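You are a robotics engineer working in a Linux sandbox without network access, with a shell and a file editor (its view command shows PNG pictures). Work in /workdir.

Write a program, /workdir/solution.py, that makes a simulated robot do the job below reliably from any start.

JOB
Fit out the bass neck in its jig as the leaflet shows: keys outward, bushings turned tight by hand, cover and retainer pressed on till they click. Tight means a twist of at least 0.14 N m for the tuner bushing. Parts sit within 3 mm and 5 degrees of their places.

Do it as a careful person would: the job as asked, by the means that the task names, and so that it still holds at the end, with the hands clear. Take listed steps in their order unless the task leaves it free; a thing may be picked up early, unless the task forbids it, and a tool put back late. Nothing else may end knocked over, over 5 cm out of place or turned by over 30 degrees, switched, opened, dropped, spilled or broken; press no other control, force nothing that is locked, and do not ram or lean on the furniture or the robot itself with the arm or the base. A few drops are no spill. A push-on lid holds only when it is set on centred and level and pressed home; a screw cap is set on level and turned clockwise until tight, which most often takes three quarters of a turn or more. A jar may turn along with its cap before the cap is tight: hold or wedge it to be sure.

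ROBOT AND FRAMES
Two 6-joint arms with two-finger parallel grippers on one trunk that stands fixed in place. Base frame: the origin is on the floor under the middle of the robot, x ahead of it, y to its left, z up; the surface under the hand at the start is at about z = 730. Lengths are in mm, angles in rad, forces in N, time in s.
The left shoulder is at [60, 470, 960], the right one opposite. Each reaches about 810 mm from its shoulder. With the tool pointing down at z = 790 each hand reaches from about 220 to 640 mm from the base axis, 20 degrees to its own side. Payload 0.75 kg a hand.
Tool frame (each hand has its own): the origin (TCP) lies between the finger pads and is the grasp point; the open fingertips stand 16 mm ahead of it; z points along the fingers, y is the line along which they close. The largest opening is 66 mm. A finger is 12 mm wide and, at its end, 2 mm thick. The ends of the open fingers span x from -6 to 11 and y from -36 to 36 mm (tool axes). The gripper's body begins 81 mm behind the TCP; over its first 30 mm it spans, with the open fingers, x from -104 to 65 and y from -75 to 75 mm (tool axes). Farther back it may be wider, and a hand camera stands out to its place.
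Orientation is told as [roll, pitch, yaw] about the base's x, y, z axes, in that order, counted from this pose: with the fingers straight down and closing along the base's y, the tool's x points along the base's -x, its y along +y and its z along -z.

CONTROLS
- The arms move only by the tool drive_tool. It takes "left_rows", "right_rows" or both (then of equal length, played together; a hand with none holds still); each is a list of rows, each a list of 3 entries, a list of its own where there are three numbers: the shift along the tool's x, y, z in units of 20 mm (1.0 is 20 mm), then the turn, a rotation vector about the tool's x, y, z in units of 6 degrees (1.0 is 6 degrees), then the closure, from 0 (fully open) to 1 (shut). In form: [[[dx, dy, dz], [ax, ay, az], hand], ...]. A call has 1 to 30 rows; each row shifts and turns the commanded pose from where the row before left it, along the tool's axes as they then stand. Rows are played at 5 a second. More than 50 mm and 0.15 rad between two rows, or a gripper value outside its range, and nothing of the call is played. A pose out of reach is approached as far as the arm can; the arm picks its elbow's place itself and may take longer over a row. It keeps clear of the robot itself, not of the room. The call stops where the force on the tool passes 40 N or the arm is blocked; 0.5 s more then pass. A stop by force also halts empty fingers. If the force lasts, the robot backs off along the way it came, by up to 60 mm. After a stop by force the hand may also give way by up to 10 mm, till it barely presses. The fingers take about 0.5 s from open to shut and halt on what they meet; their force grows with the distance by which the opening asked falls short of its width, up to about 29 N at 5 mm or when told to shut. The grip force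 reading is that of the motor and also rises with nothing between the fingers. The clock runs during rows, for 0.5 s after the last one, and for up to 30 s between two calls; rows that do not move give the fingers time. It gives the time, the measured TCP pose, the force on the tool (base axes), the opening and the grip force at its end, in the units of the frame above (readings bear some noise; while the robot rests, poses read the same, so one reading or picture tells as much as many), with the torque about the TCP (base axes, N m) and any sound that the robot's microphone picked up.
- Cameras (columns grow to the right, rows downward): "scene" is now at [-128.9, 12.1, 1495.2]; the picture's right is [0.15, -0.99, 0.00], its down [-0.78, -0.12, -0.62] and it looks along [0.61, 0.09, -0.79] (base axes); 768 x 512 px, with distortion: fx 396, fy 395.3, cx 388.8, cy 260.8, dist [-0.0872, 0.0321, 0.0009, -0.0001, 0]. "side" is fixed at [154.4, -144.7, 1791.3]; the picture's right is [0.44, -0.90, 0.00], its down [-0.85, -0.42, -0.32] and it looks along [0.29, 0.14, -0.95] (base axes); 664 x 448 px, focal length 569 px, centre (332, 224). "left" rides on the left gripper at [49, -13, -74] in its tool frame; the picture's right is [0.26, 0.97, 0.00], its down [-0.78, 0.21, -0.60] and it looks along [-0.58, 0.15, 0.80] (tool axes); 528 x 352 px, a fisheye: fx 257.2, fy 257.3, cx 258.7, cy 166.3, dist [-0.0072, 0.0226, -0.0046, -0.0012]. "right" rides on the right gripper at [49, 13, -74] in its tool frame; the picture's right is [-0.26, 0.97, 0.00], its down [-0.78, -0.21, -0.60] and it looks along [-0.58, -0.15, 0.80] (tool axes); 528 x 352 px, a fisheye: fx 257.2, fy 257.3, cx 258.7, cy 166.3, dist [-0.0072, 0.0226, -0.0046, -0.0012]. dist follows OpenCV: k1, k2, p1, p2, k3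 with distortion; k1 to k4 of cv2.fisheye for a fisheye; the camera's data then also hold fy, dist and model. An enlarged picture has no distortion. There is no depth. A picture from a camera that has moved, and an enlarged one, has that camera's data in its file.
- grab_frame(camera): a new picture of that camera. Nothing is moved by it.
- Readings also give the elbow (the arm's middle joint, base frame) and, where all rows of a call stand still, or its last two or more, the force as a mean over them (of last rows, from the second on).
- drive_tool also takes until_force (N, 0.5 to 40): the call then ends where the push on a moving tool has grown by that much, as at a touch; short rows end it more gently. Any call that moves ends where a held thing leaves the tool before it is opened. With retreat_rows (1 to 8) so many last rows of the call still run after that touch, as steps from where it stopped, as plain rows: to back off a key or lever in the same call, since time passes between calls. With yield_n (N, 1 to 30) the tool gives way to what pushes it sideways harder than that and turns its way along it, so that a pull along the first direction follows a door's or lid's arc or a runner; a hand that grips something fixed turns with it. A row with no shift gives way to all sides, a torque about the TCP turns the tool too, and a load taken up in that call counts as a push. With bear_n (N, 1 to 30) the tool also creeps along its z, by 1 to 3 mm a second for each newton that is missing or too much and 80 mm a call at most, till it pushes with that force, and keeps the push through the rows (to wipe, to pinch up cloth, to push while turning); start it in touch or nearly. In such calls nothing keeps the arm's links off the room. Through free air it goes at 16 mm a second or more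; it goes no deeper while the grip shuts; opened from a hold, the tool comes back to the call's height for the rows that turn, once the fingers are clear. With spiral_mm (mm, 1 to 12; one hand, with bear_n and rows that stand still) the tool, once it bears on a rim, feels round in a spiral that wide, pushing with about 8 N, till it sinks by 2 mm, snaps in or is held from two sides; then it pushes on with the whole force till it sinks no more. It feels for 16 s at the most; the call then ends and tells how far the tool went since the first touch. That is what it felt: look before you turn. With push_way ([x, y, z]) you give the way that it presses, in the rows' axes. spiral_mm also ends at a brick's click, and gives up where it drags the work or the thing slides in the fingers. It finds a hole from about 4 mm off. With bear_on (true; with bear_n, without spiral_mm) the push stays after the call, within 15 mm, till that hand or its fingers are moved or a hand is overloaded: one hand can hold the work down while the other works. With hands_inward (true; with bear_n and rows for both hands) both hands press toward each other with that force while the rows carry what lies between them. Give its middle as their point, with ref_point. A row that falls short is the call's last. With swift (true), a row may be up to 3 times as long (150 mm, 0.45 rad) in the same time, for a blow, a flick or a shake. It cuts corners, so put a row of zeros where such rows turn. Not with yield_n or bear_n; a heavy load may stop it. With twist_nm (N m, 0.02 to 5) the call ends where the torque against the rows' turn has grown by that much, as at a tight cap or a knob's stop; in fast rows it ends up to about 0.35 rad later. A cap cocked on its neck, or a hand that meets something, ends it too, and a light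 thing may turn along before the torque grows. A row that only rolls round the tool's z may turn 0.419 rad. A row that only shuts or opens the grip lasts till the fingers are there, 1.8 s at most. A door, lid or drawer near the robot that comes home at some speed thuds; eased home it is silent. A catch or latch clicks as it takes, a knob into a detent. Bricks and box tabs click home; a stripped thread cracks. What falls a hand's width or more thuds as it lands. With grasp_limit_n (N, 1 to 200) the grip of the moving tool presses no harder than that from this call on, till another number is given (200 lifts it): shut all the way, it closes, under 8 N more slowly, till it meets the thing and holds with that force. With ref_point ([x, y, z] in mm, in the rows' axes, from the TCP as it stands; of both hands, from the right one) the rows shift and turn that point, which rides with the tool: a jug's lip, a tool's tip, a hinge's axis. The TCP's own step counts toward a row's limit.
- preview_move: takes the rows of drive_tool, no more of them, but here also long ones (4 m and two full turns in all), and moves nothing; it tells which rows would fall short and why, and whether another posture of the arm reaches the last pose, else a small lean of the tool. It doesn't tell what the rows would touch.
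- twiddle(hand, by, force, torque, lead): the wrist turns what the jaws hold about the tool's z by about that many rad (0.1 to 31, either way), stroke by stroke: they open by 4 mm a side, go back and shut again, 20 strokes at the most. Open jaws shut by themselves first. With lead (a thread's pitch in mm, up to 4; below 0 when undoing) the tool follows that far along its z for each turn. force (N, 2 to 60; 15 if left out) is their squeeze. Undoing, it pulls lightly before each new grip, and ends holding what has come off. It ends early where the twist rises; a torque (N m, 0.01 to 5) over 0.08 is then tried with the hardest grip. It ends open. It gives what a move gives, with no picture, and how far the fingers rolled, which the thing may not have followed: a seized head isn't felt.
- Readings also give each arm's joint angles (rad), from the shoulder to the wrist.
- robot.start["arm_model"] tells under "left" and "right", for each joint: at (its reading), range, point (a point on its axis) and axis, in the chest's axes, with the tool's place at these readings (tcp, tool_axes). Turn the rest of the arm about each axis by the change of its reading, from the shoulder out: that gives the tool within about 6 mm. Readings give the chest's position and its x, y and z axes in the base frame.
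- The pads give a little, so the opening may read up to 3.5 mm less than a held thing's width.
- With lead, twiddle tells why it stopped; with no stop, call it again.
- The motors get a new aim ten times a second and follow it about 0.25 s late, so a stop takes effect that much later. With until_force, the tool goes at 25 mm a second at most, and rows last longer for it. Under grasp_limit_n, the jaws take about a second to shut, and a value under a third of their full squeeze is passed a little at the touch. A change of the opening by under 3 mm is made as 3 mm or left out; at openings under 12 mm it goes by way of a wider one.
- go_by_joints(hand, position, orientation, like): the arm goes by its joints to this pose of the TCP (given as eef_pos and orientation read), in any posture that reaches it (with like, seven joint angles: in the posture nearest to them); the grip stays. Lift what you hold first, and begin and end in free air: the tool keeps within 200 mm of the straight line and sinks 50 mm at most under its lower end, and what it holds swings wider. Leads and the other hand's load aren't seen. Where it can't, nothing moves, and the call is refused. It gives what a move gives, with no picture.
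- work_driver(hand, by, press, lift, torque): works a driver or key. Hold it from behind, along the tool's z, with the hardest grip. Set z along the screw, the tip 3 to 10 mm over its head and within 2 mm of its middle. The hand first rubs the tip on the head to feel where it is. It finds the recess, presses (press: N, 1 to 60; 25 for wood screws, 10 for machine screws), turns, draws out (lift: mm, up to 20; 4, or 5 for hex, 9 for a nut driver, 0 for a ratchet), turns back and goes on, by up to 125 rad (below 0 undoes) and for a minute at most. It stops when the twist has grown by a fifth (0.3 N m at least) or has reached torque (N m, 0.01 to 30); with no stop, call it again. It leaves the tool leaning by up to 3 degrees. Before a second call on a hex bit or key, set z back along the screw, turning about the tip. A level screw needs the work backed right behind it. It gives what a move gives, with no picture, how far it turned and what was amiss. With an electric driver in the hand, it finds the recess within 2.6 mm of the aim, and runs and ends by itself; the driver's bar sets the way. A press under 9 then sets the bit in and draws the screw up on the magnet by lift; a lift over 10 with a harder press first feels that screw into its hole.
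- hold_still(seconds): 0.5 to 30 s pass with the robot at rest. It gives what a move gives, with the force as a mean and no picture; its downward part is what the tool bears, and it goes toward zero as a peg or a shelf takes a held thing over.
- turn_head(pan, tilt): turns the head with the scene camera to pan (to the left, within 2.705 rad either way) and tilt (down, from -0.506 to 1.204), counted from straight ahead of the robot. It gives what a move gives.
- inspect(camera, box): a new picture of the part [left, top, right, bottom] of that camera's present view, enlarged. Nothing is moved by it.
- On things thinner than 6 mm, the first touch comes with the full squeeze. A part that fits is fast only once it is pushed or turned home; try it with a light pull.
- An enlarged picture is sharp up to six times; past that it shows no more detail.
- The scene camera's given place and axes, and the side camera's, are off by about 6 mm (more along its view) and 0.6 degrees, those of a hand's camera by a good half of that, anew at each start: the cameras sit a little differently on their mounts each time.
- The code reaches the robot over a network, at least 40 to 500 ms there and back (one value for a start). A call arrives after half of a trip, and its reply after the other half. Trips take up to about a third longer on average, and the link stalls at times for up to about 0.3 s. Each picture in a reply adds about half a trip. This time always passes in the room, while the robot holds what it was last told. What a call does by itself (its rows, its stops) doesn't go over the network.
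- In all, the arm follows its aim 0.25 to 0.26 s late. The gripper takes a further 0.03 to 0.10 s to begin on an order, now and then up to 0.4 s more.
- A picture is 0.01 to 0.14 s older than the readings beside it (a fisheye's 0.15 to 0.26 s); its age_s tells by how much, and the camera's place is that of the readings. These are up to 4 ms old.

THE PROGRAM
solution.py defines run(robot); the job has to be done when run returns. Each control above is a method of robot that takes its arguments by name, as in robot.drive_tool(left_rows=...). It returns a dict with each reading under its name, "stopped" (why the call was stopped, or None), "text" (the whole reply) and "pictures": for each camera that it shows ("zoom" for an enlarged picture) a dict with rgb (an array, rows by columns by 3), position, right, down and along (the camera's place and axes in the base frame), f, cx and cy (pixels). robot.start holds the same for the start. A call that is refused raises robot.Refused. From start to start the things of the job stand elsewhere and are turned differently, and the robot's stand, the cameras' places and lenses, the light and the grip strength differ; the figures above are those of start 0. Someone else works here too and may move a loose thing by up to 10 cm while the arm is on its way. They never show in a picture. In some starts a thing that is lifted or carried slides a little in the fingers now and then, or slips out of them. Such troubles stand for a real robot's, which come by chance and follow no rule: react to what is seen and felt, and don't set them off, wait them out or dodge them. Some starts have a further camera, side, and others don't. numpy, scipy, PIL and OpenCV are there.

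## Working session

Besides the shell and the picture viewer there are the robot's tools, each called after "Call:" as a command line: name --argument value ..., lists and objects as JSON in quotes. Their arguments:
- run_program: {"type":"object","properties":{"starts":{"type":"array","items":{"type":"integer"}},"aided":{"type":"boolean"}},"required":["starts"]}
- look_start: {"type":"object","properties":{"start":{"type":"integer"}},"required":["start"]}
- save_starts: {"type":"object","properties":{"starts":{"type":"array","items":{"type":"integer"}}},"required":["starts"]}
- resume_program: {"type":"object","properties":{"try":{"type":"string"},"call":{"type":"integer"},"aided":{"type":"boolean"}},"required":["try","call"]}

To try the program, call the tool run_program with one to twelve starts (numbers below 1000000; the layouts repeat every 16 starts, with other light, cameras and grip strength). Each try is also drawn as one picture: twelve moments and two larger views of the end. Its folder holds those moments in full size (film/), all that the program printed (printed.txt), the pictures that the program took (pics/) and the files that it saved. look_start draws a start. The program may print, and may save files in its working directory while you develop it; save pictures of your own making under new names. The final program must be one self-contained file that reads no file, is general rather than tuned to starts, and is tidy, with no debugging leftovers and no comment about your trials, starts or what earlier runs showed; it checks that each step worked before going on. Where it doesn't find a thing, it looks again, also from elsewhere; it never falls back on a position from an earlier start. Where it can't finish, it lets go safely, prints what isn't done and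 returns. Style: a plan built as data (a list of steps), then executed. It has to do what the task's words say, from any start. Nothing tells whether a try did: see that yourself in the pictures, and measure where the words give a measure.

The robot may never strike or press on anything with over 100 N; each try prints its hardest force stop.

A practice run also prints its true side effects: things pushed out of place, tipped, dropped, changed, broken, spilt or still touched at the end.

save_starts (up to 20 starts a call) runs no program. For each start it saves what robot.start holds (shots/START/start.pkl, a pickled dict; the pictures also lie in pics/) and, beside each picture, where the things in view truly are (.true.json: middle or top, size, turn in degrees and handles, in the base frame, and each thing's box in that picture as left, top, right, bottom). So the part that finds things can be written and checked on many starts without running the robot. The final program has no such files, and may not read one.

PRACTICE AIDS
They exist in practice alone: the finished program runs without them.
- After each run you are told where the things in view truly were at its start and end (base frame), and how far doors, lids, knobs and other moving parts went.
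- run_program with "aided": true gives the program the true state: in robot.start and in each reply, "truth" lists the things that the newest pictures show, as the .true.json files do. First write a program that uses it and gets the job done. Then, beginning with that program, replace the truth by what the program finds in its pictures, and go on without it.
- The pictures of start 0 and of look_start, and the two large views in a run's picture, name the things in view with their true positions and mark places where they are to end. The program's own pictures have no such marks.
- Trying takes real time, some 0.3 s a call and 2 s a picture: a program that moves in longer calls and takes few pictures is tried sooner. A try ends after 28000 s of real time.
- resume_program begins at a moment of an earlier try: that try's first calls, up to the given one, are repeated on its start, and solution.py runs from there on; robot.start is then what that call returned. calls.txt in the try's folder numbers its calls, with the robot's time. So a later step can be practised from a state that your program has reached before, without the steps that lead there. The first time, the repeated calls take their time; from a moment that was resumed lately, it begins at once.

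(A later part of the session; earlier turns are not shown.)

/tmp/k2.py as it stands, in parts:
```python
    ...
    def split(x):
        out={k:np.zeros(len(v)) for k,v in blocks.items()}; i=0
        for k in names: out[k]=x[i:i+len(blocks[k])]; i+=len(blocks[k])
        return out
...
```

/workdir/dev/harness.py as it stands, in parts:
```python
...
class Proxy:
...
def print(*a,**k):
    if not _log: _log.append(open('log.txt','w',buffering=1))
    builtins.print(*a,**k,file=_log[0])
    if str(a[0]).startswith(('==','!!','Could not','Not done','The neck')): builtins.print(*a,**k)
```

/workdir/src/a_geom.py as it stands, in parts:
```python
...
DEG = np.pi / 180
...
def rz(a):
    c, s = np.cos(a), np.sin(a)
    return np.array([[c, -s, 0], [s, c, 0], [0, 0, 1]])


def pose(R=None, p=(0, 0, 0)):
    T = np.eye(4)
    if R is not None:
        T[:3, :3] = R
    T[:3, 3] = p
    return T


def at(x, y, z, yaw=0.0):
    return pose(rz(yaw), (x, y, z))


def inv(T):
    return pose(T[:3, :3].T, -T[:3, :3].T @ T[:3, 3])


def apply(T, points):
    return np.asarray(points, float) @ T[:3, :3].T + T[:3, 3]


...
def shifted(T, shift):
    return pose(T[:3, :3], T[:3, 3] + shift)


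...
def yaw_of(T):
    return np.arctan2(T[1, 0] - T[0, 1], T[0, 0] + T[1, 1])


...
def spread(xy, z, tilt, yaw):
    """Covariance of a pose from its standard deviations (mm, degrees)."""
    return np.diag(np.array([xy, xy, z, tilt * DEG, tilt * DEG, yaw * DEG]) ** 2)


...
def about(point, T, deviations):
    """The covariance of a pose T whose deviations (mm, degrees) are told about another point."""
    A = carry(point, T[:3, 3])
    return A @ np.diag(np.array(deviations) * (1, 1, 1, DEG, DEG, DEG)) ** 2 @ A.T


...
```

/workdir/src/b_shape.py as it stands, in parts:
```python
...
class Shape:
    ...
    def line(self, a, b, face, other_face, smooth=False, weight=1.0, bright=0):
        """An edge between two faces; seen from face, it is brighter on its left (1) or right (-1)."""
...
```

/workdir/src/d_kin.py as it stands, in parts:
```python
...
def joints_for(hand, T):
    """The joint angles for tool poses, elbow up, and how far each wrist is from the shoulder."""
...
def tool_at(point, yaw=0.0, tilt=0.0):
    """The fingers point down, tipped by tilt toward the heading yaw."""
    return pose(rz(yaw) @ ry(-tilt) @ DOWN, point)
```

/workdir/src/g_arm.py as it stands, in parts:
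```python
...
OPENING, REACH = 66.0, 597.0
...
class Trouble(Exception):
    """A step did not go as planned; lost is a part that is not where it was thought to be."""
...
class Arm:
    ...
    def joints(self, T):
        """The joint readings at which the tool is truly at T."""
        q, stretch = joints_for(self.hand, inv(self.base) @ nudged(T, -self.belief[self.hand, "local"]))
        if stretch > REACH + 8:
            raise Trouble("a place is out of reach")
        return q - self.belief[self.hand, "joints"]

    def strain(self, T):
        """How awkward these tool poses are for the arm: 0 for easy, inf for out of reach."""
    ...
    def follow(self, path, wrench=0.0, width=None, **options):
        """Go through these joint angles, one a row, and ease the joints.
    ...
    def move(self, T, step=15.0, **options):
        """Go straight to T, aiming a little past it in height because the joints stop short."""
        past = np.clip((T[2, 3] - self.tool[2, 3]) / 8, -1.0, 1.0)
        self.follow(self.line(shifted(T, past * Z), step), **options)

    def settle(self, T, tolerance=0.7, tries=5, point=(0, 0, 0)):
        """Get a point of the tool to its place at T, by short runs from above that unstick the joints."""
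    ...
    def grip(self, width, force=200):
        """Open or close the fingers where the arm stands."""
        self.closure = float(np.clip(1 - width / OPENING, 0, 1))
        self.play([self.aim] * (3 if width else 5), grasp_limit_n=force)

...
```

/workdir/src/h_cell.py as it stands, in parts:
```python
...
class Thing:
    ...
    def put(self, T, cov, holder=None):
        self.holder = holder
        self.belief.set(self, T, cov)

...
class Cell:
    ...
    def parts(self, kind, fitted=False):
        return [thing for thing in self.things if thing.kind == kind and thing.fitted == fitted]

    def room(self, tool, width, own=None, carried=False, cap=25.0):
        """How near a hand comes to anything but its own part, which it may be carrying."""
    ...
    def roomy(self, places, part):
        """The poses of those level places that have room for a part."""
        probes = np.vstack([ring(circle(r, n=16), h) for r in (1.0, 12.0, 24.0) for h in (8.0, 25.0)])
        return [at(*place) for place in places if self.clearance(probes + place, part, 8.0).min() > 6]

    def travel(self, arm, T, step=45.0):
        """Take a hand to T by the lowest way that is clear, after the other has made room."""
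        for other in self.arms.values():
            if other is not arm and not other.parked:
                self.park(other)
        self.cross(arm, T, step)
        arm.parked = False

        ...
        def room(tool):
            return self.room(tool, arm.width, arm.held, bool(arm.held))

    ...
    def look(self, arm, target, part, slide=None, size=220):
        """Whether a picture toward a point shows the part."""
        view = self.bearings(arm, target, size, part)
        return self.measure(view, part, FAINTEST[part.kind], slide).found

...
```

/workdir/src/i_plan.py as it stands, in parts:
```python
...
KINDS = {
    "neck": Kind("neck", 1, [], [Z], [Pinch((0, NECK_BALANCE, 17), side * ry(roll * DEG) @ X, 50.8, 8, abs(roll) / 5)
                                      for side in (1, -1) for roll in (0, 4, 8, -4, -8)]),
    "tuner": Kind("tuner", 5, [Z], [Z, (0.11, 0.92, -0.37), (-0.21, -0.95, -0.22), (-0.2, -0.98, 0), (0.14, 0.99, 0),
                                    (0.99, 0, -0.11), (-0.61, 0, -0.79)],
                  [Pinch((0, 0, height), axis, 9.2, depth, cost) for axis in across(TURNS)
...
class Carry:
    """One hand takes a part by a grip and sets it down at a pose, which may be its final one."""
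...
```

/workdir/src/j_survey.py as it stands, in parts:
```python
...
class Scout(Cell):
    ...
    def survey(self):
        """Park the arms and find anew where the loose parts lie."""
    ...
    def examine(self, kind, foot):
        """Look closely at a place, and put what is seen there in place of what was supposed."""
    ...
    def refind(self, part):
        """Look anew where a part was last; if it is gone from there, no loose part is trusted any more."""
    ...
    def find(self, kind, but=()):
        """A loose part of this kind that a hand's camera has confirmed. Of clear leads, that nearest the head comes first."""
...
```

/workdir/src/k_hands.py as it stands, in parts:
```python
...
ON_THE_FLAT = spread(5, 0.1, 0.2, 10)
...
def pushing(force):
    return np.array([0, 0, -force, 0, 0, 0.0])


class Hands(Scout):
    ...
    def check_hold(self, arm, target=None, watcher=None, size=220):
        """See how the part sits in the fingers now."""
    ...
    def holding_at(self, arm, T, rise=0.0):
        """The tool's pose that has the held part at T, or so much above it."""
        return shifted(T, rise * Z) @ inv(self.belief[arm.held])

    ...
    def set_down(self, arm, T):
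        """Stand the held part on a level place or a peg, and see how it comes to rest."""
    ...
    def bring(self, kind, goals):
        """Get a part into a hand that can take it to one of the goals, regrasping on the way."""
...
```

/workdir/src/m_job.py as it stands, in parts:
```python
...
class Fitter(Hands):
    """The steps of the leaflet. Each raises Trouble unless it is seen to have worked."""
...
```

```bash
cd /workdir; cat > dev/jig.py <<'E'
import sys,glob,re,json,numpy as np
for d in sorted(glob.glob('/workdir/runs/'+sys.argv[1])):
    calls=[l.split() for l in open(d+'/calls.txt')]
    pc=[(int(c[0]),float(c[1])) for c in calls if c[3] in('inspect','grab_frame')]
    t={int(c[0]):float(c[1]) for c in calls}
    # gaps between pictures; tightening = gap>60 s
    out=[]
    for i in range(1,len(pc)):
        if pc[i][1]-pc[i-1][1]>55 and pc[i][0]-pc[i-1][0]>15:
            k=0;j=i-1
            while j>0:
                a,b=pc[j-1],pc[j]
                durs=[t[n]-t[n-1] for n in range(a[0]+1,b[0])]
                if 14<b[1]-a[1]<30 and any(5.5<x<7.2 for x in durs) and b[0]-a[0]>=6: k+=1
                elif b[1]-a[1]<8 and k and k%8==0 and b[0]-a[0]<=4 and 14<pc[j-1][1]-pc[j-2][1]<30: pass
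                else: break
                j-=1
            out.append(k)
    print(d[-3:],out)
E
python3 dev/jig.py '064*'; echo; python3 dev/jig.py '06[012]*'; sed -n 527,537p runs/064_start526/calls.txt
```

```text
513 [1, 1, 1, 1, 1]
514 [1, 3, 2, 1, 1]
515 [1, 1, 3, 1, 2]
516 [1, 2, 1, 5, 1]
517 [1, 5, 1, 1, 1]
519 [1, 2, 1, 2, 1]
520 [0, 1, 1, 1, 1]
522 [2, 1, 4, 1, 1]
523 [1, 1, 1, 0, 1]
524 [0, 1, 1, 2, 2, 1]
526 [1, 2, 1, 1, 1]
528 [1, 1, 1, 3, 1]

527 1107.2 s inspect
528 1109.8 s drive_tool
529 1111.7 s drive_tool
530 1113.5 s drive_tool
531 1115.1 s drive_tool
532 1116.5 s drive_tool
533 1122.4 s drive_tool
534 1124.6 s drive_tool
535 1126.5 s drive_tool
536 1126.6 s inspect
537 1130.9 s drive_toolTraceback (most recent call last):
  File "/workdir/dev/jig.py", line 3, in <module>
    calls=[l.split() for l in open(d+'/calls.txt')]
                              ~~~~^^^^^^^^^^^^^^^^
FileNotFoundError: [Errno 2] No such file or directory: '/workdir/runs/060_start428/calls.txt'
```

```bash
cd /workdir; dev/pv 064_start524 list 380 800 | awk '{print $1,$2,$4,$5,$6}' | tr '\n' ';' | cut -c1-9000; cat dev/harness.py
```

```text
381 872.0 [449.1, 137.6, 822.4];385 880.3 [447.2, 138.7, 831.0];388 885.1 [376.5, 54.0, 813.4];392 890.9 [377.1, 53.0, 833.1];396 904.1 [380.5, -19.0, 826.0];400 911.3 [382.5, -19.7, 814.1];404 919.6 [382.6, -19.5, 823.1];407 925.9 [496.2, -213.3, 878.5];409 928.8 [496.7, -214.6, 871.1];415 940.5 [495.4, -214.9, 873.2];419 951.3 [436.9, 192.3, 903.7];421 955.3 [465.3, 209.6, 837.9];425 962.0 [465.2, 213.4, 823.7];429 969.5 [466.0, 213.1, 830.8];432 974.8 [377.6, 55.7, 816.0];436 980.4 [379.2, 53.7, 837.9];441 996.9 [443.6, 20.1, 867.2];445 1004.0 [444.8, 21.1, 854.5];456 1032.7 [367.8, 82.7, 884.2];460 1044.6 [448.8, 29.5, 862.0];463 1050.3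 [449.8, 29.2, 849.1];468 1061.0 [444.0, 31.0, 862.8];472 1075.9 [610.7, -261.8, 923.0];476 1082.6 [613.5, -262.3, 912.6];482 1093.8 [614.6, -262.2, 914.4];487 1107.6 [434.7, 241.9, 899.3];489 1112.0 [466.0, 266.8, 840.0];492 1116.4 [463.9, 265.6, 824.0];496 1123.8 [462.0, 266.0, 836.2];499 1129.9 [377.1, 57.2, 819.6];503 1136.0 [378.1, 56.0, 835.4];507 1149.3 [357.0, 19.7, 816.9];511 1156.6 [357.4, 19.9, 801.0];515 1165.1 [357.9, 21.3, 809.3];518 1172.1 [529.4, -188.7, 865.9];520 1175.0 [527.9, -188.8, 858.5];526 1186.7 [528.9, -188.2, 862.5];530 1197.2 [430.0, 291.7, 901.8];532 1202.5 [455.4, 224.3, 841.1];536 1210.2 [455.4, 223.7, 825.6];540 1219.2 [455.2, 222.0, 836.9];543 1226.4 [378.0, 55.4, 821.2];547 1232.3 [378.1, 55.1, 834.8];551 1245.5 [425.7, -52.7, 818.8];554 1250.8 [427.5, -52.3, 805.6];562 1273.1 [365.7, 79.4, 885.8];566 1285.3 [447.1, 18.9, 861.7];570 1292.9 [449.5, 22.3, 846.2];580 1318.1 [367.0, 84.5, 883.6];584 1330.4 [382.7, -15.0, 827.2];588 1337.6 [380.3, -15.1, 810.6];598 1362.2 [363.4, 82.0, 884.4];603 1377.0 [430.1, 27.3, 870.7];606 1382.7 [427.5, 26.1, 855.4];610 1392.1 [427.7, 26.3, 864.7];613 1398.1 [595.6, -156.5, 920.7];617 1405.2 [598.9, -150.1, 917.6];637 1463.1 [365.0, 87.7, 887.1];641 1475.4 [412.0, -41.3, 814.8];645 1483.0 [409.3, -43.1, 798.9];653 1505.0 [364.8, 89.3, 885.3];657 1517.5 [381.7, -6.8, 825.0];661 1524.9 [379.8, -4.3, 812.5];672 1552.6 [360.6, 98.4, 885.0];677 1568.2 [433.2, 35.9, 867.0];679 1571.6 [434.8, 36.5, 854.3];689 1601.2 [365.4, 101.5, 883.5];693 1613.7 [408.3, -23.4, 810.4];695 1617.1 [409.0, -24.0, 799.1];702 1635.9 [450.3, 45.6, 878.1];704 1643.9 [387.2, 10.9, 824.9];708 1651.4 [388.1, 9.8, 808.3];716 1674.9 [369.0, 114.4, 887.7];720 1687.5 [453.1, 59.0, 862.6];724 1694.9 [451.8, 59.0, 849.9];728 1703.3 [449.4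, 57.0, 857.8];732 1717.9 [596.4, -159.6, 920.4];736 1724.7 [601.6, -159.0, 913.5];742 1736.5 [601.0, -158.8, 915.8];745 1746.3 [481.2, -321.8, 851.7];749 1753.8 [479.2, -322.6, 836.1];753 1760.9 [482.4, -321.8, 847.3];755 1764.3 [504.4, -228.3, 897.1];759 1771.3 [506.2, -227.5, 892.0];765 1783.4 [505.2, -227.0, 893.8];774 1802.4 [503.0, -226.9, 887.8];
# ------------------------------------------------------------ dev harness
import pickle, os, sys, time, types
np.set_printoptions(precision=2,suppress=True,linewidth=200)
class Proxy:
    def __init__(s,robot): s.robot=robot; s.start=robot.start; s.Refused=robot.Refused; s.calls=0; s.truth=robot.start.get('truth'); s.t=robot.start['t']
    def __getattr__(s,name):
        f=getattr(s.robot,name)
        def call(**k):
            r=f(**k); s.calls+=1; s.last=r; s.truth=r.get('truth') or s.truth; s.t=r.get('t',s.t)
            if name in('inspect','grab_frame'): p=next(iter(r['pictures'].values())); s.picture={**p,'rgb':cv2.imencode('.png',np.asarray(p['rgb']))[1]}
            for line in r['text'].split('\n'):
                if any(w in line.lower() for w in ('sound','click','thud','crack','heard')): print('   [%d] %s'%(s.calls,line[:200]))
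            return r
        return call
class _P(pickle.Pickler):
    def persistent_id(s,o):
        if isinstance(o,Proxy): return ('robot',)
        if isinstance(o,Shape):
            for k,v in SHAPES.items():
                if v is o: return ('shape',k)
        if isinstance(o,(type,types.FunctionType)) and globals().get(o.__name__) is o and o.__module__==Shape.__module__: return ('g',o.__name__)
class _U(pickle.Unpickler):
    def persistent_load(s,p): return s.robot if p[0]=='robot' else SHAPES[p[1]] if p[0]=='shape' else globals()[p[1]]
def checkpoint(cell,name,**extra):
    rb=cell.robot
    with open(f'state_{name}.pkl','wb') as f: _P(f).dump((cell,extra,rb.calls,rb.start,rb.truth))
    print(f'-- checkpoint {name} call {rb.calls} t {rb.t}')
def restore(robot,path):
    with open(path,'rb') as f:
        u=_U(f); u.robot=robot; cell,extra,robot.calls,robot.start,robot.truth=u.load()
    for a in cell.arms.values():
        if a.trim.ndim==2: a.trim=np.zeros(6); a.synced=True
        a.balks=getattr(a,'balks',[]); a.phase=getattr(a,'phase',0.); a.clicks=getattr(a,'clicks',0); a.oriented=getattr(a,'oriented',True)
    if not hasattr(cell,'leads'):
        cell.leads=[]; cell.kit_place=None; cell.neck=cell.things[[t.kind for t in cell.things].index('neck')]
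        for t in cell.things: t.sure=True
    cell.mishap=getattr(cell,'mishap',None); cell.grips_tried=getattr(cell,'grips_tried',[]); cell.threaded=getattr(cell,'threaded',None); cell.clicks_due=getattr(cell,'clicks_due',{}); cell.white=getattr(cell,'white',np.full(3,205.,np.float32))
    return cell,extra
def drive(robot,steps=None,state=None,attempts=5,skip=False):
    import traceback
    rb=Proxy(robot); f=restore(rb,'/workdir/runs/'+state)[0] if state else Fitter(rb); done=[]; worked={0,1} if state else set(); tries=collections.Counter()
    try:
        while True:
            todo=[k for k in (steps or range(len(PLAN))) if (len(f.parts(PLAN[k].kind,True))<PLAN[k].count if PLAN[k].kind else k not in worked)]
            if not todo: break
            k=todo[0]
            if tries[k]==attempts:
                print(f'!! gave up at step {k} call {rb.calls}')
                if not skip or k<8: break
                steps=[j for j in steps if j!=k]; continue
            tries[k]+=1
            print(f'#### step {k} {PLAN[k][0]} call {rb.calls} t {rb.t}')
            if attempt(f,PLAN[k]): worked.add(k); checkpoint(f,str(k)); done.append(f'{k}:{rb.calls}')
        f.park_both()
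    except Exception: print('!! '+traceback.format_exc()[-700:])
    print('== done',*done[-3:],'t',rb.t,'cpu %.0f'%time.process_time()); return f
_recover=Fitter.recover
def _rec(s,lost):
    print(f'!!   at call {s.robot.calls}'); _recover(s,lost); checkpoint(s,f'r{s.robot.calls}')
Fitter.recover=_rec
def dots(view,items,txt=None):
    im=view.rgb[...,::-1].copy()
    for shape,T,others in items:
        t=Trace(view,shape,T,others,most=1200)
        if not len(t.uv): continue
        for u,q in zip(t.uv,t.support()):
            cv2.circle(im,(int(u[0]*16),int(u[1]*16)),10,(255,255,0) if q>.4 else (0,0,255),-1,cv2.LINE_AA,4)
    if txt: cv2.putText(im,txt,(5,15),0,.5,(0,255,255))
    return im
def shot(cell,view,txt=''):
    items=[(t.shape,t.T,[(o.shape,o.T) for o in cell.things if o is not t]) for t in cell.things]
    cv2.imwrite(f'ov_{cell.robot.calls:04d}.jpg',dots(view,items,f'{cell.robot.calls} {txt}'),[1,88])
def six(g): return '['+' '.join('%.2f'%v for v in g[:3])+' | '+' '.join('%.1f'%(v/DEG) for v in g[3:])+']'
def truth_list(rb,n):
    out=[]
    for t in (rb.truth['things'] if isinstance(rb.truth,dict) else rb.truth):
        c=np.array(t['centre'])-(n[0],n[1],740); z=t['foot_top_z'][0]-740; y=t['yaw']*DEG; k=t['name'].split()[-1]
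        if k=='tuner': y+=np.pi/2; c=c-rz(y)@(21.3,-6.8,0)
        if k in('nut','neck'): y+=np.pi/2
        out.append((k,at(c[0],c[1],z,y),t))
    return out
def truth_setup(cell):
    rb=cell.robot; things=rb.truth['things'] if isinstance(rb.truth,dict) else rb.truth
    cell.n=n=[t['centre'] for t in things if 'neck' in t['name']][0][:2]
    for a in cell.arms.values(): a.stand(inv(at(n[0],n[1],740)))
    for k,T,t in truth_list(rb,n):
        if t['tilt']<3: cell.things.append(Thing(k,cell.belief,T,spread(1,.1,.1,.3 if k=='neck' else 3)))
def traced(cls,name,show):
    f=getattr(cls,name)
    def g(s,*a,**k):
        pre=show(s,None,True,*a,**k); r=f(s,*a,**k); show(s,(r,pre),False,*a,**k); return r
    setattr(cls,name,g)
_line=[]
def _measure(s,r,before,view,thing,*a,**k):
    if before: return thing.T.copy()
    f,T0=r
    if f.span>120 or thing.kind not in('kit','neck'): _line.append(f'{thing.kind}:{f.score:.2f}/{f.span:.0f}'+('' if f.found else '!')+(' d'+six(gap(T0,thing.T)) if thing.kind!='kit' and length(gap(T0,thing.T)*[1,1,1,30,30,30])>.8 else ''))
    s._view=view
    if k.get('shape'): s._in=1; _look(s,None,False,view.arm); _line.clear()
def _look(s,r,before,arm,*a,**k):
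    if before: _line.clear(); s._in=getattr(s,'_in',0)+1; return
    s._in-=1
    if not s._in:
        print(f'  [{s.robot.calls}] look {arm.hand[0]}',*_line); shot(s,s._view); v=s._view; del s._view
        pickle.dump(dict(T=v.T,blind=np.packbits(v.blind),pic=s.robot.picture,things=[(t.kind,t.T,t.sure,t.fitted) for t in s.things]),open(f'view_{s.robot.calls:04d}.pkl','wb'))
def _examine(s,r,before,kind,foot):
    if before: return time.process_time(),s.robot.calls,list(s.things)
    new=[t for t in s.things if t not in r[1][2]]
    print(f'[{s.robot.calls}] examine {kind}',foot.round(),'->',[(t.kind,t.T[:3,3].round(1),'up',t.T[2,:3].round(2),round(yaw_of(t.T)/DEG)) for t in new],_line[-1:],f'calls {s.robot.calls-r[1][1]} cpu {time.process_time()-r[1][0]:.1f}')
    if hasattr(s,'_view'): shot(s,s._view,'examined'); del s._view
def _survey(s,r,before):
    if before: return time.process_time()
    print(f'[{s.robot.calls}] t={s.robot.t} survey cpu {time.process_time()-r[1]:.0f} neck',six(gap(np.eye(4),s.neck.T)))
    for k in LOOSE: print('    ',k,*[f'{l.worth:.0f}{"*" if l.thing else ""}@({l.foot[0]:.0f},{l.foot[1]:.0f},{l.foot[2]:.0f})' +(f't{np.degrees(np.arccos(np.clip(l.T[2,2],-1,1))):.0f}' if l.T[2,2]<.99 else '') for l in s.leads if l.kind==k])
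def _settle(s,r,before,T,*a,**k):
    if before: return s.robot.calls
    print(f'  [{s.robot.calls}] settle {s.robot.calls-r[1]}x',gap(T,s.tool)[:3])
def _move(s,r,before,T,*a,**k):
    if not before: print(f'  [{s.robot.calls}] move',gap(T,s.tool)[:3],'F',s.force)
_jl=[]
def _follow(s,r,before,path,wrench=0.,*a,**k):
    if before: return s.q.copy(),s.trim.copy()
    if not _jl: _jl.append(open('joints.pkl','wb'))
    pickle.dump(dict(call=s.robot.calls,t=s.robot.t,hand=s.hand,q0=r[1][0],trim=r[1][1],path=np.array(path),wrench=wrench,load=s.load.copy(),q=s.q.copy(),aim=joints_for(s.hand,s.aim)[0],F=s.force,M=s.moment,w=s.width,held=s.held and s.held.kind,by=sys._getframe(2).f_code.co_name,stop=r[0]),_jl[0]); _jl[0].flush()
    if not before and (np.any(wrench) or a or 'width' in k or sys._getframe(2).f_code.co_name=='pick'): print(f'  [{s.robot.calls}] push',gap(s.place_of(path[-1]),s.tool)[:3],'F',s.force,'w',s.width,'Mz %.2f'%(-s.moment@tool_reading(s.reply,s.hand)[:3,2]),'STOP' if r[0] else '')
def _grip(s,r,before,w,*a,**k):
    if not before: print(f'  [{s.robot.calls}] grip {w:.0f} ->',s.width,s.reply[s.hand+'_finger_force'])
def _plan(s,r,before,*a,**k):
    if before: return time.process_time()
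    if r[0] is None: print('plan: none'); return
    c=r[0]; U=s.part.T@c.grip; V=c.goal@c.grip; tl=lambda U:round(angle_between(U[:3,2],-Z)/DEG*np.sign(-U[2,0]))
    print(f'[{s.cell.robot.calls}] t={s.cell.robot.t} plan {s.part.kind} {c.arm.hand} final={c.final} from',s.part.T[:3,3].round(),'to',c.goal[:3,3].round(),f'tilt {tl(U)} {tl(V)} st {[round(float(joints_for(c.arm.hand,inv(c.arm.base)@W)[1])) for W in (U,V)]} w={c.pinch.width} d={c.pinch.depth} poor={c.poor} cpu {time.process_time()-r[1]:.1f}')
def _span(s,r,before,*a):
    if not before: s.cell._spanner=s; print(f'  spanner {s.arm.hand} tilt {s.tilt/DEG:.0f} from {s.start/DEG:.0f} to {s.end/DEG:.0f} stretch',[round(float(joints_for(s.arm.hand,inv(s.arm.base)@s.tool(y))[1])) for y in (s.start,(s.start+s.end)/2,s.end)])
def _shove(s,r,before,part,least):
    if not before and r[0]: print(f'[{s.robot.calls}] shove',r[0])
for _c,_n,_f in ((Hands,'shove',_shove),(Spanner,'__init__',_span),(Cell,'measure',_measure),(Cell,'look',_look),(Cell,'bearings',_look),(Scout,'examine',_examine),(Scout,'survey',_survey),(Arm,'settle',_settle),(Arm,'move',_move),(Arm,'follow',_follow),(Arm,'grip',_grip),(Planner,'plan',_plan)): traced(_c,_n,_f)
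PLAN[0]=PLAN[0]._replace(action=Fitter.survey)
import builtins
_log=[]
def print(*a,**k):
    if not _log: _log.append(open('log.txt','w',buffering=1))
    builtins.print(*a,**k,file=_log[0])
    if str(a[0]).startswith(('==','!!','Could not','Not done','The neck')): builtins.print(*a,**k)
```

```bash
cd /workdir; dev/pv 064_start524 432 742 8 220
```

```text
[432, 436, 441, 445, 456, 460, 463, 468, 472, 476, 482, 487, 489, 492, 496, 499, 503, 507, 511, 515, 518, 520, 526, 530, 532, 536, 540, 543, 547, 551, 554, 562, 566, 570, 580, 584, 588, 598, 603, 606, 610, 613, 617, 637, 641, 645, 653, 657, 661, 672, 677, 679, 689, 693, 695, 702, 704, 708, 716, 720, 724, 728, 732, 736, 742]
```

View /tmp/a.png

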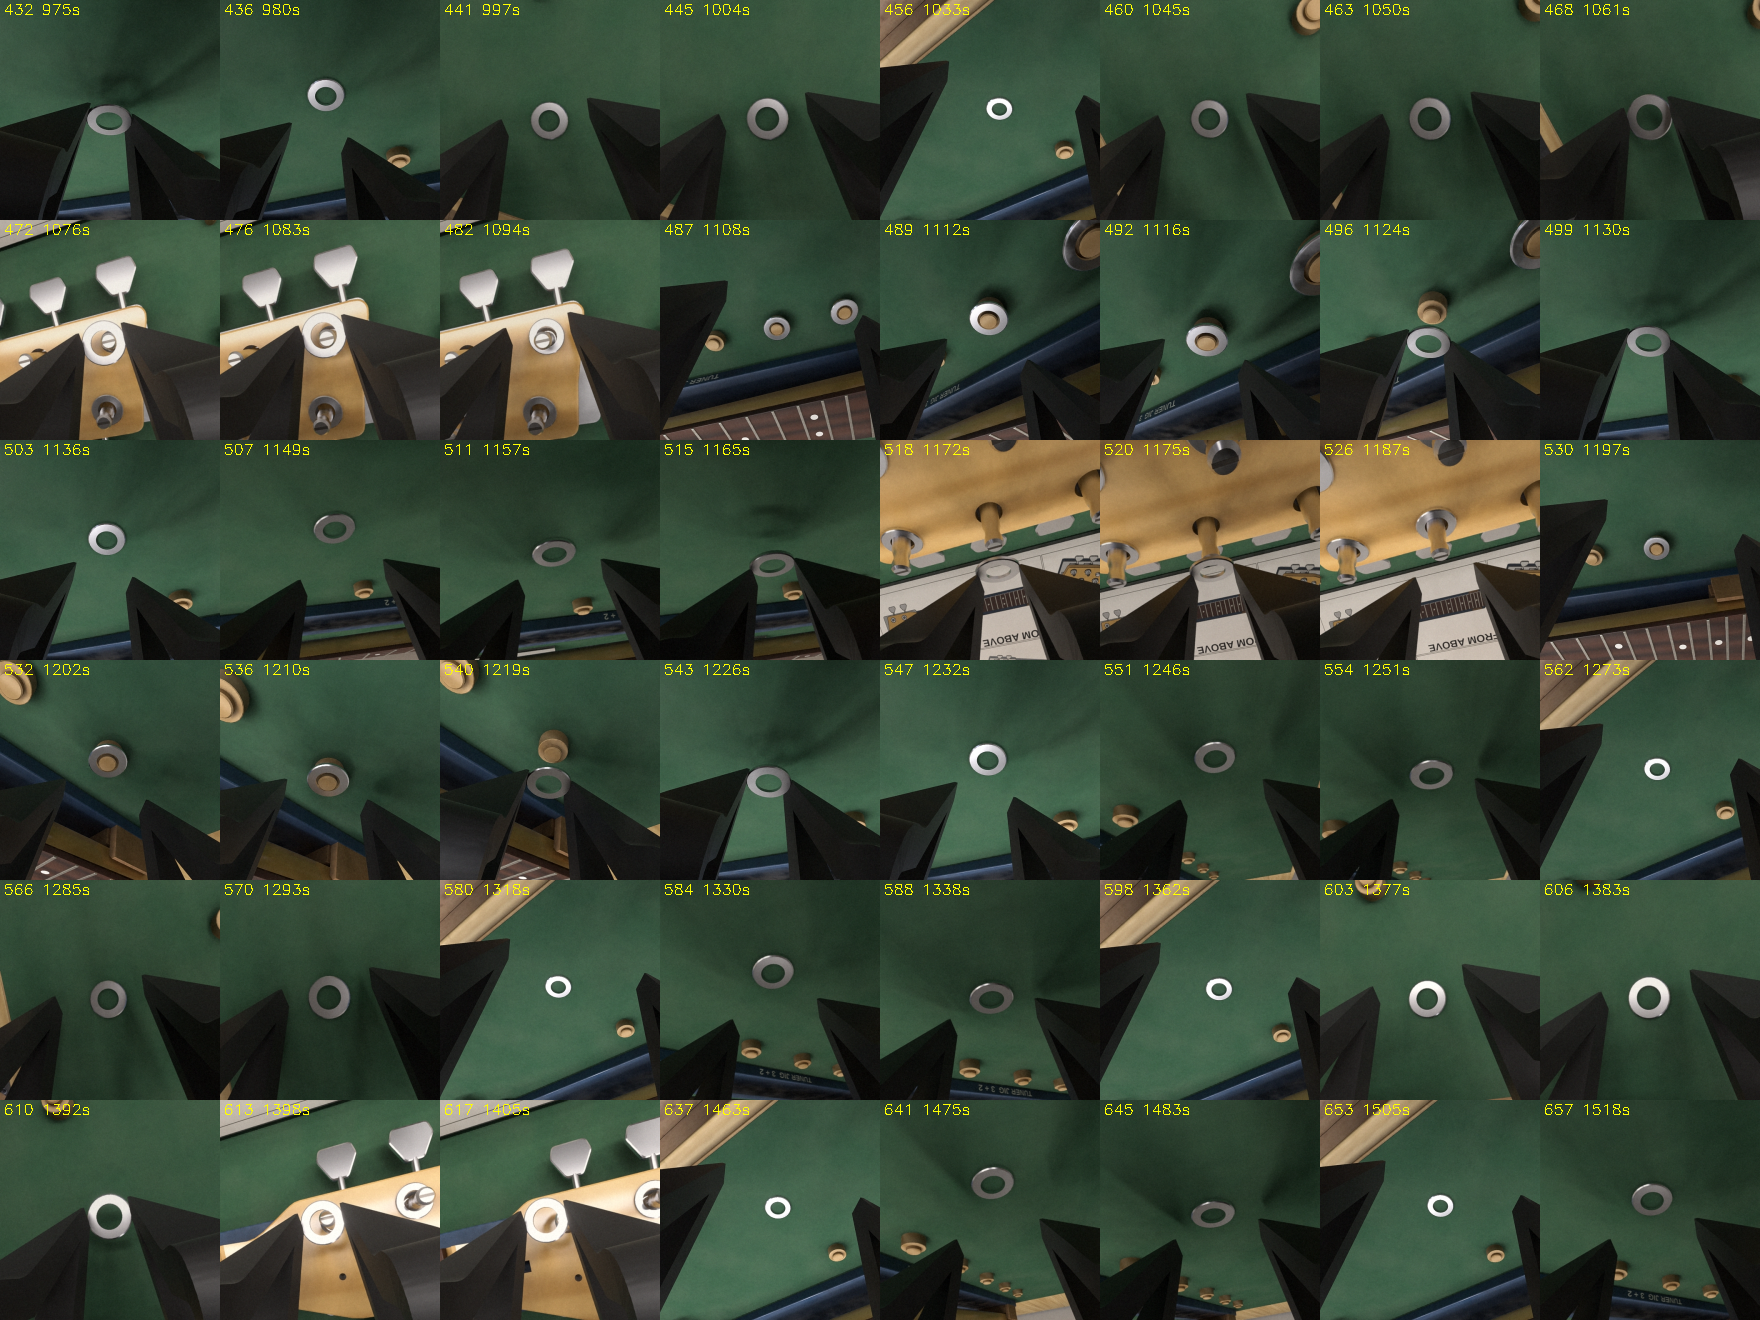

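```bash
cd /workdir; cat > dev/e31.py <<'E'
def run(robot):
    import traceback
    rb=Proxy(robot); f=Fitter(rb); f.survey(); rng=np.random.default_rng(int(abs(robot.start['left_eef_pos'][0])*10))
    t0=time.time()
    part=f.find('washer')
    spots=f.roomy([(66,y,0) for y in (-110,-130,-90,-150,-70)]+[(-55,y,0) for y in (-60,-100)],part)
    arm,part,goal=f.bring('washer',[spots[0]]); f.set_down(arm,goal); home=spots[0][:3,3]
    arm=f.arms['right']; pinch=KINDS['washer'].pinches[1]
    trials=[(t,d) for _ in range(4) for t,d in rng.permutation([(t,d) for t in (25,40,-30) for d in (-2,-.7,.7,2,3.3)])]
    rows=[]
    for tilt,delta in trials:
        if rb.calls>620 or time.time()-t0>600: break
        try:
            part=[p for p in f.parts('washer') if p.sure and p.T[2,3]<4][-1]
        except IndexError:
            try: f.examine('washer',home); continue
            except Trouble: break
        try:
            cx=8.9 if tilt>0 else -1.5
            def tool(yaw,up=0.):
                fw=rz(yaw)@X*np.sign(tilt)
                return tool_at(np.r_[part.T[:2,3],up]-delta*fw,yaw,tilt*DEG)@at(-cx,0,-16)
            yaws=np.arange(72)*5*DEG; cs=arm.strain(np.array([tool(y) for y in yaws]))
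            yaw=next(yaws[k] for k in np.argsort(cs) if np.isfinite(cs[k]) and f.room(tool(yaws[k],4),41.5,part)>1)
            arm.closure=1-41.5/OPENING
            f.travel(arm,tool(yaw,22))
            if not f.look(arm,part.centre,part,ON_THE_FLAT): raise Trouble('unseen',part)
            arm.settle(tool(yaw,10),1.0,3); f.look(arm,part.centre,part,ON_THE_FLAT)
            T=tool(yaw)
            arm.follow(arm.line(shifted(T,-Z),5),pushing(4))
            if arm.force[2]<4: arm.follow([arm.joints(shifted(T,-2*Z))]*2,pushing(6))
            F=arm.force[2]; f.look(arm,part.centre,part,ON_THE_FLAT)
            fw=rz(yaw)@X*np.sign(tilt); U=arm.tool; c=apply(U,(cx,0,16)); rel=c-part.T[:3,3]
            row=dict(tilt=tilt,want=delta,d=-rel@fw,side=rel@U[:3,1],z=rel[2],roll=U[2,1]/DEG,F=F,call=rb.calls,st=float(joints_for('right',inv(arm.base)@U)[1]),tipdir=float((U[:3,0]*np.sign(tilt))@fw))
            for force in (12,17):
                arm.grip(0,force)
                if arm.width<22.3: break
            U2=arm.tool; rel=apply(U2,(cx,0,16))-part.T[:3,3]; row.update(w=arm.width,d2=-rel@fw,z2=rel[2],res='open')
            rows.append(row)
            if abs(arm.width+1-21.5)>2.5: raise Trouble('not closed',part)
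            inside=inv(arm.tool)@part.T; inside[1,3]-=apply(inside,pinch.point)[1]
            part.put(inside,about(apply(inside,pinch.point),inside,(1,.3,.7,.8,4,3)),arm)
            arm.held,arm.job,arm.taken_at=part,Carry(arm,None,pinch,None,False,False),arm.tool
            row['res']='lift'; arm.move(shifted(arm.tool,22*Z),6)
            row['res']='squeeze'; arm.grip(0)
            row['res']='check'; f.check_hold(arm); row['inside']=(inv(arm.tool)@part.T)[:3,3]-(cx,0,16); row['w2']=arm.width
            row['res']='ok'
            G=pose(rz(yaw_of(part.T)),home)
            arm.move(f.holding_at(arm,G,6),8); arm.move(f.holding_at(arm,G,1),4)
            arm.grip(32); part.put(at(*part.T[:2,3],0),spread(2,.1,.2,3)); arm.held=None; arm.move(shifted(arm.tool,20*Z),9)
        except Trouble as e:
            print('trouble',e)
            if arm.held: arm.held=None
            part.put(at(*part.T[:2,3],0),spread(4,.1,.2,3))
            try:
                arm.grip(41.5); arm.move(shifted(arm.tool,22*Z),9)
                if not f.look(arm,part.centre,part,ON_THE_FLAT): f.refind(part)
            except Trouble: pass
        except StopIteration: continue
        if rows: print('ROW',{k:(np.round(v,2).tolist() if not isinstance(v,str) else v) for k,v in rows[-1].items()})
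        pickle.dump(rows,open('rows.pkl','wb'))
    print('== done',rb.calls,len(rows),sum(r['res']=='ok' for r in rows))
E
grep -n "def tool_at" -A8 src/*.py; dev/mk dev/e31.py
```

```text
src/d_kin.py:76:def tool_at(point, yaw=0.0, tilt=0.0):
src/d_kin.py-77-    """The fingers point down, tipped by tilt toward the heading yaw."""
src/d_kin.py-78-    return pose(rz(yaw) @ ry(-tilt) @ DOWN, point)
```

Call:
run_program --starts '[516,524,436,444]'

```text
start 516: the program ran to its end; ended at 1072 s after 571 calls; force stops 0; side effects: none; picture: runs/065_start516/film.png
truly, at the start (base frame, mm): bass neck middle [444.0, 95.0, 753.0], turned -90.0 degrees; bass tuner middle [690.0, 390.0, 766.0], turned -90.0 degrees; tuner washer middle [516.0, 325.0, 749.0], turned -90.0 degrees; bass tuner middle [690.0, 328.0, 766.0], turned -90.0 degrees; tuner washer middle [516.0, 269.0, 749.0], turned -90.0 degrees; bass tuner middle [690.0, 266.0, 766.0], turned -90.0 degrees; tuner washer middle [516.0, 213.0, 749.0], turned -90.0 degrees; bass tuner middle [708.0, 141.0, 766.0], turned 133.0 degrees; tuner washer middle [516.0, 157.0, 749.0], turned -90.0 degrees; bass tuner middle [775.0, 313.0, 766.0], turned -152.0 degrees; tuner washer middle [516.0, 101.0, 749.0], turned -90.0 degrees; bone nut middle [412.0, -385.0, 744.0], turned 50.0 degrees; tuner bushing middle [552.0, -262.0, 748.0], turned 85.0 degrees; tuner bushing middle [575.0, -360.0, 748.0], turned 145.0 degrees; tuner bushing middle [597.0, -297.0, 748.0], turned -90.0 degrees; tuner bushing middle [639.0, -313.0, 748.0], turned 105.0 degrees
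truly, at the end (base frame, mm): bass neck middle [444.0, 96.0, 753.0], turned -90.0 degrees; bass tuner middle [690.0, 390.0, 766.0], turned -90.0 degrees; tuner washer middle [517.0, 325.0, 749.0], turned -90.0 degrees; bass tuner middle [690.0, 328.0, 766.0], turned -90.0 degrees; tuner washer middle [517.0, 269.0, 749.0], turned -90.0 degrees; bass tuner middle [690.0, 266.0, 766.0], turned -90.0 degrees; tuner washer middle [517.0, 213.0, 749.0], turned -90.0 degrees; bass tuner middle [708.0, 141.0, 766.0], turned 133.0 degrees; tuner washer middle [517.0, 157.0, 749.0], turned -90.0 degrees; bass tuner middle [775.0, 313.0, 766.0], turned -152.0 degrees; tuner washer middle [509.0, -15.0, 741.0], turned -47.0 degrees; bone nut middle [412.0, -385.0, 744.0], turned 50.0 degrees; tuner bushing middle [552.0, -262.0, 748.0], turned 85.0 degrees; tuner bushing middle [575.0, -360.0, 748.0], turned 145.0 degrees; tuner bushing middle [597.0, -297.0, 748.0], turned -90.0 degrees; tuner bushing middle [639.0, -313.0, 748.0], turned 105.0 degrees
== done 571 31 23

start 524: the program ran to its end; ended at 1048 s after 524 calls; force stops 0; side effects: none; picture: runs/065_start524/film.png
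truly, at the start (base frame, mm): bass neck middle [444.0, 46.0, 753.0], turned -90.0 degrees; bass tuner middle [739.0, 384.0, 766.0], turned -2.0 degrees; tuner washer middle [516.0, 275.0, 749.0], turned -90.0 degrees; bass tuner middle [778.0, 258.0, 766.0], turned -18.0 degrees; tuner washer middle [516.0, 219.0, 749.0], turned -90.0 degrees; bass tuner middle [688.0, 261.0, 766.0], turned 157.0 degrees; tuner washer middle [516.0, 163.0, 749.0], turned -90.0 degrees; bass tuner middle [690.0, 154.0, 766.0], turned -90.0 degrees; tuner washer middle [516.0, 107.0, 749.0], turned -90.0 degrees; bass tuner middle [690.0, 92.0, 766.0], turned -90.0 degrees; tuner washer middle [516.0, 51.0, 749.0], turned -90.0 degrees; bone nut middle [421.0, -376.0, 744.0], turned 90.0 degrees; tuner bushing middle [475.0, -333.0, 748.0], turned 141.0 degrees; tuner bushing middle [581.0, -410.0, 748.0], turned -86.0 degrees; tuner bushing middle [597.0, -347.0, 748.0], turned -90.0 degrees; tuner bushing middle [641.0, -403.0, 748.0], turned -90.0 degrees
truly, at the end (base frame, mm): bass neck middle [445.0, 46.0, 753.0], turned -90.0 degrees; bass tuner middle [739.0, 384.0, 766.0], turned -2.0 degrees; tuner washer middle [516.0, 275.0, 749.0], turned -90.0 degrees; bass tuner middle [778.0, 258.0, 766.0], turned -18.0 degrees; tuner washer middle [516.0, 219.0, 749.0], turned -90.0 degrees; bass tuner middle [688.0, 261.0, 766.0], turned 157.0 degrees; tuner washer middle [516.0, 163.0, 749.0], turned -90.0 degrees; bass tuner middle [690.0, 154.0, 766.0], turned -90.0 degrees; tuner washer middle [517.0, 107.0, 749.0], turned -90.0 degrees; bass tuner middle [690.0, 92.0, 766.0], turned -90.0 degrees; tuner washer middle [509.0, -63.0, 741.0], turned -75.0 degrees; bone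 nut middle [421.0, -376.0, 744.0], turned 90.0 degrees; tuner bushing middle [475.0, -333.0, 748.0], turned 141.0 degrees; tuner bushing middle [581.0, -410.0, 748.0], turned -86.0 degrees; tuner bushing middle [597.0, -347.0, 748.0], turned -90.0 degrees; tuner bushing middle [641.0, -403.0, 748.0], turned -90.0 degrees
== done 524 28 21

start 436: the program ran to its end; ended at 1071 s after 538 calls; force stops 0; side effects: none; picture: runs/065_start436/film.png
truly, at the start (base frame, mm): bass neck middle [444.0, 95.0, 753.0], turned -90.0 degrees; bass tuner middle [690.0, 390.0, 766.0], turned -90.0 degrees; tuner washer middle [516.0, 325.0, 749.0], turned -90.0 degrees; bass tuner middle [690.0, 328.0, 766.0], turned -90.0 degrees; tuner washer middle [516.0, 269.0, 749.0], turned -90.0 degrees; bass tuner middle [690.0, 266.0, 766.0], turned -90.0 degrees; tuner washer middle [516.0, 213.0, 749.0], turned -90.0 degrees; bass tuner middle [708.0, 141.0, 766.0], turned 133.0 degrees; tuner washer middle [516.0, 157.0, 749.0], turned -90.0 degrees; bass tuner middle [775.0, 313.0, 766.0], turned -152.0 degrees; tuner washer middle [516.0, 101.0, 749.0], turned -90.0 degrees; bone nut middle [412.0, -385.0, 744.0], turned 50.0 degrees; tuner bushing middle [552.0, -262.0, 748.0], turned 85.0 degrees; tuner bushing middle [575.0, -360.0, 748.0], turned 145.0 degrees; tuner bushing middle [597.0, -297.0, 748.0], turned -90.0 degrees; tuner bushing middle [639.0, -313.0, 748.0], turned 105.0 degrees
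truly, at the end (base frame, mm): bass neck middle [444.0, 96.0, 753.0], turned -90.0 degrees; bass tuner middle [690.0, 390.0, 766.0], turned -90.0 degrees; tuner washer middle [517.0, 325.0, 749.0], turned -90.0 degrees; bass tuner middle [690.0, 328.0, 766.0], turned -90.0 degrees; tuner washer middle [517.0, 269.0, 749.0], turned -90.0 degrees; bass tuner middle [690.0, 266.0, 766.0], turned -90.0 degrees; tuner washer middle [517.0, 213.0, 749.0], turned -90.0 degrees; bass tuner middle [708.0, 141.0, 766.0], turned 133.0 degrees; tuner washer middle [517.0, 157.0, 749.0], turned -90.0 degrees; bass tuner middle [775.0, 313.0, 766.0], turned -152.0 degrees; tuner washer middle [513.0, -12.0, 741.0], turned -80.0 degrees; bone nut middle [412.0, -385.0, 744.0], turned 50.0 degrees; tuner bushing middle [552.0, -262.0, 748.0], turned 85.0 degrees; tuner bushing middle [575.0, -360.0, 748.0], turned 145.0 degrees; tuner bushing middle [597.0, -297.0, 748.0], turned -90.0 degrees; tuner bushing middle [639.0, -313.0, 748.0], turned 105.0 degrees
== done 538 30 23

start 444: the program ran to its end; ended at 1054 s after 583 calls; force stops 0; side effects: none; picture: runs/065_start444/film.png
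truly, at the start (base frame, mm): bass neck middle [444.0, 45.0, 753.0], turned -90.0 degrees; bass tuner middle [739.0, 383.0, 766.0], turned -2.0 degrees; tuner washer middle [516.0, 275.0, 749.0], turned -90.0 degrees; bass tuner middle [778.0, 257.0, 766.0], turned -18.0 degrees; tuner washer middle [516.0, 219.0, 749.0], turned -90.0 degrees; bass tuner middle [688.0, 261.0, 766.0], turned 157.0 degrees; tuner washer middle [516.0, 163.0, 749.0], turned -90.0 degrees; bass tuner middle [690.0, 154.0, 766.0], turned -90.0 degrees; tuner washer middle [516.0, 107.0, 749.0], turned -90.0 degrees; bass tuner middle [690.0, 92.0, 766.0], turned -90.0 degrees; tuner washer middle [516.0, 51.0, 749.0], turned -90.0 degrees; bone nut middle [421.0, -376.0, 744.0], turned 90.0 degrees; tuner bushing middle [475.0, -333.0, 748.0], turned 141.0 degrees; tuner bushing middle [581.0, -410.0, 748.0], turned -86.0 degrees; tuner bushing middle [597.0, -347.0, 748.0], turned -90.0 degrees; tuner bushing middle [641.0, -403.0, 748.0], turned -90.0 degrees
truly, at the end (base frame, mm): bass neck middle [445.0, 45.0, 753.0], turned -90.0 degrees; bass tuner middle [739.0, 383.0, 766.0], turned -2.0 degrees; tuner washer middle [517.0, 275.0, 749.0], turned -90.0 degrees; bass tuner middle [778.0, 257.0, 766.0], turned -18.0 degrees; tuner washer middle [517.0, 219.0, 749.0], turned -90.0 degrees; bass tuner middle [688.0, 261.0, 766.0], turned 157.0 degrees; tuner washer middle [517.0, 163.0, 749.0], turned -90.0 degrees; bass tuner middle [690.0, 154.0, 766.0], turned -90.0 degrees; tuner washer middle [517.0, 107.0, 749.0], turned -90.0 degrees; bass tuner middle [690.0, 92.0, 766.0], turned -90.0 degrees; tuner washer middle [510.0, -64.0, 741.0], turned -49.0 degrees; bone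 nut middle [421.0, -376.0, 744.0], turned 90.0 degrees; tuner bushing middle [475.0, -333.0, 748.0], turned 141.0 degrees; tuner bushing middle [581.0, -410.0, 748.0], turned -86.0 degrees; tuner bushing middle [597.0, -347.0, 748.0], turned -90.0 degrees; tuner bushing middle [641.0, -403.0, 748.0], turned -90.0 degrees
== done 583 32 25
```

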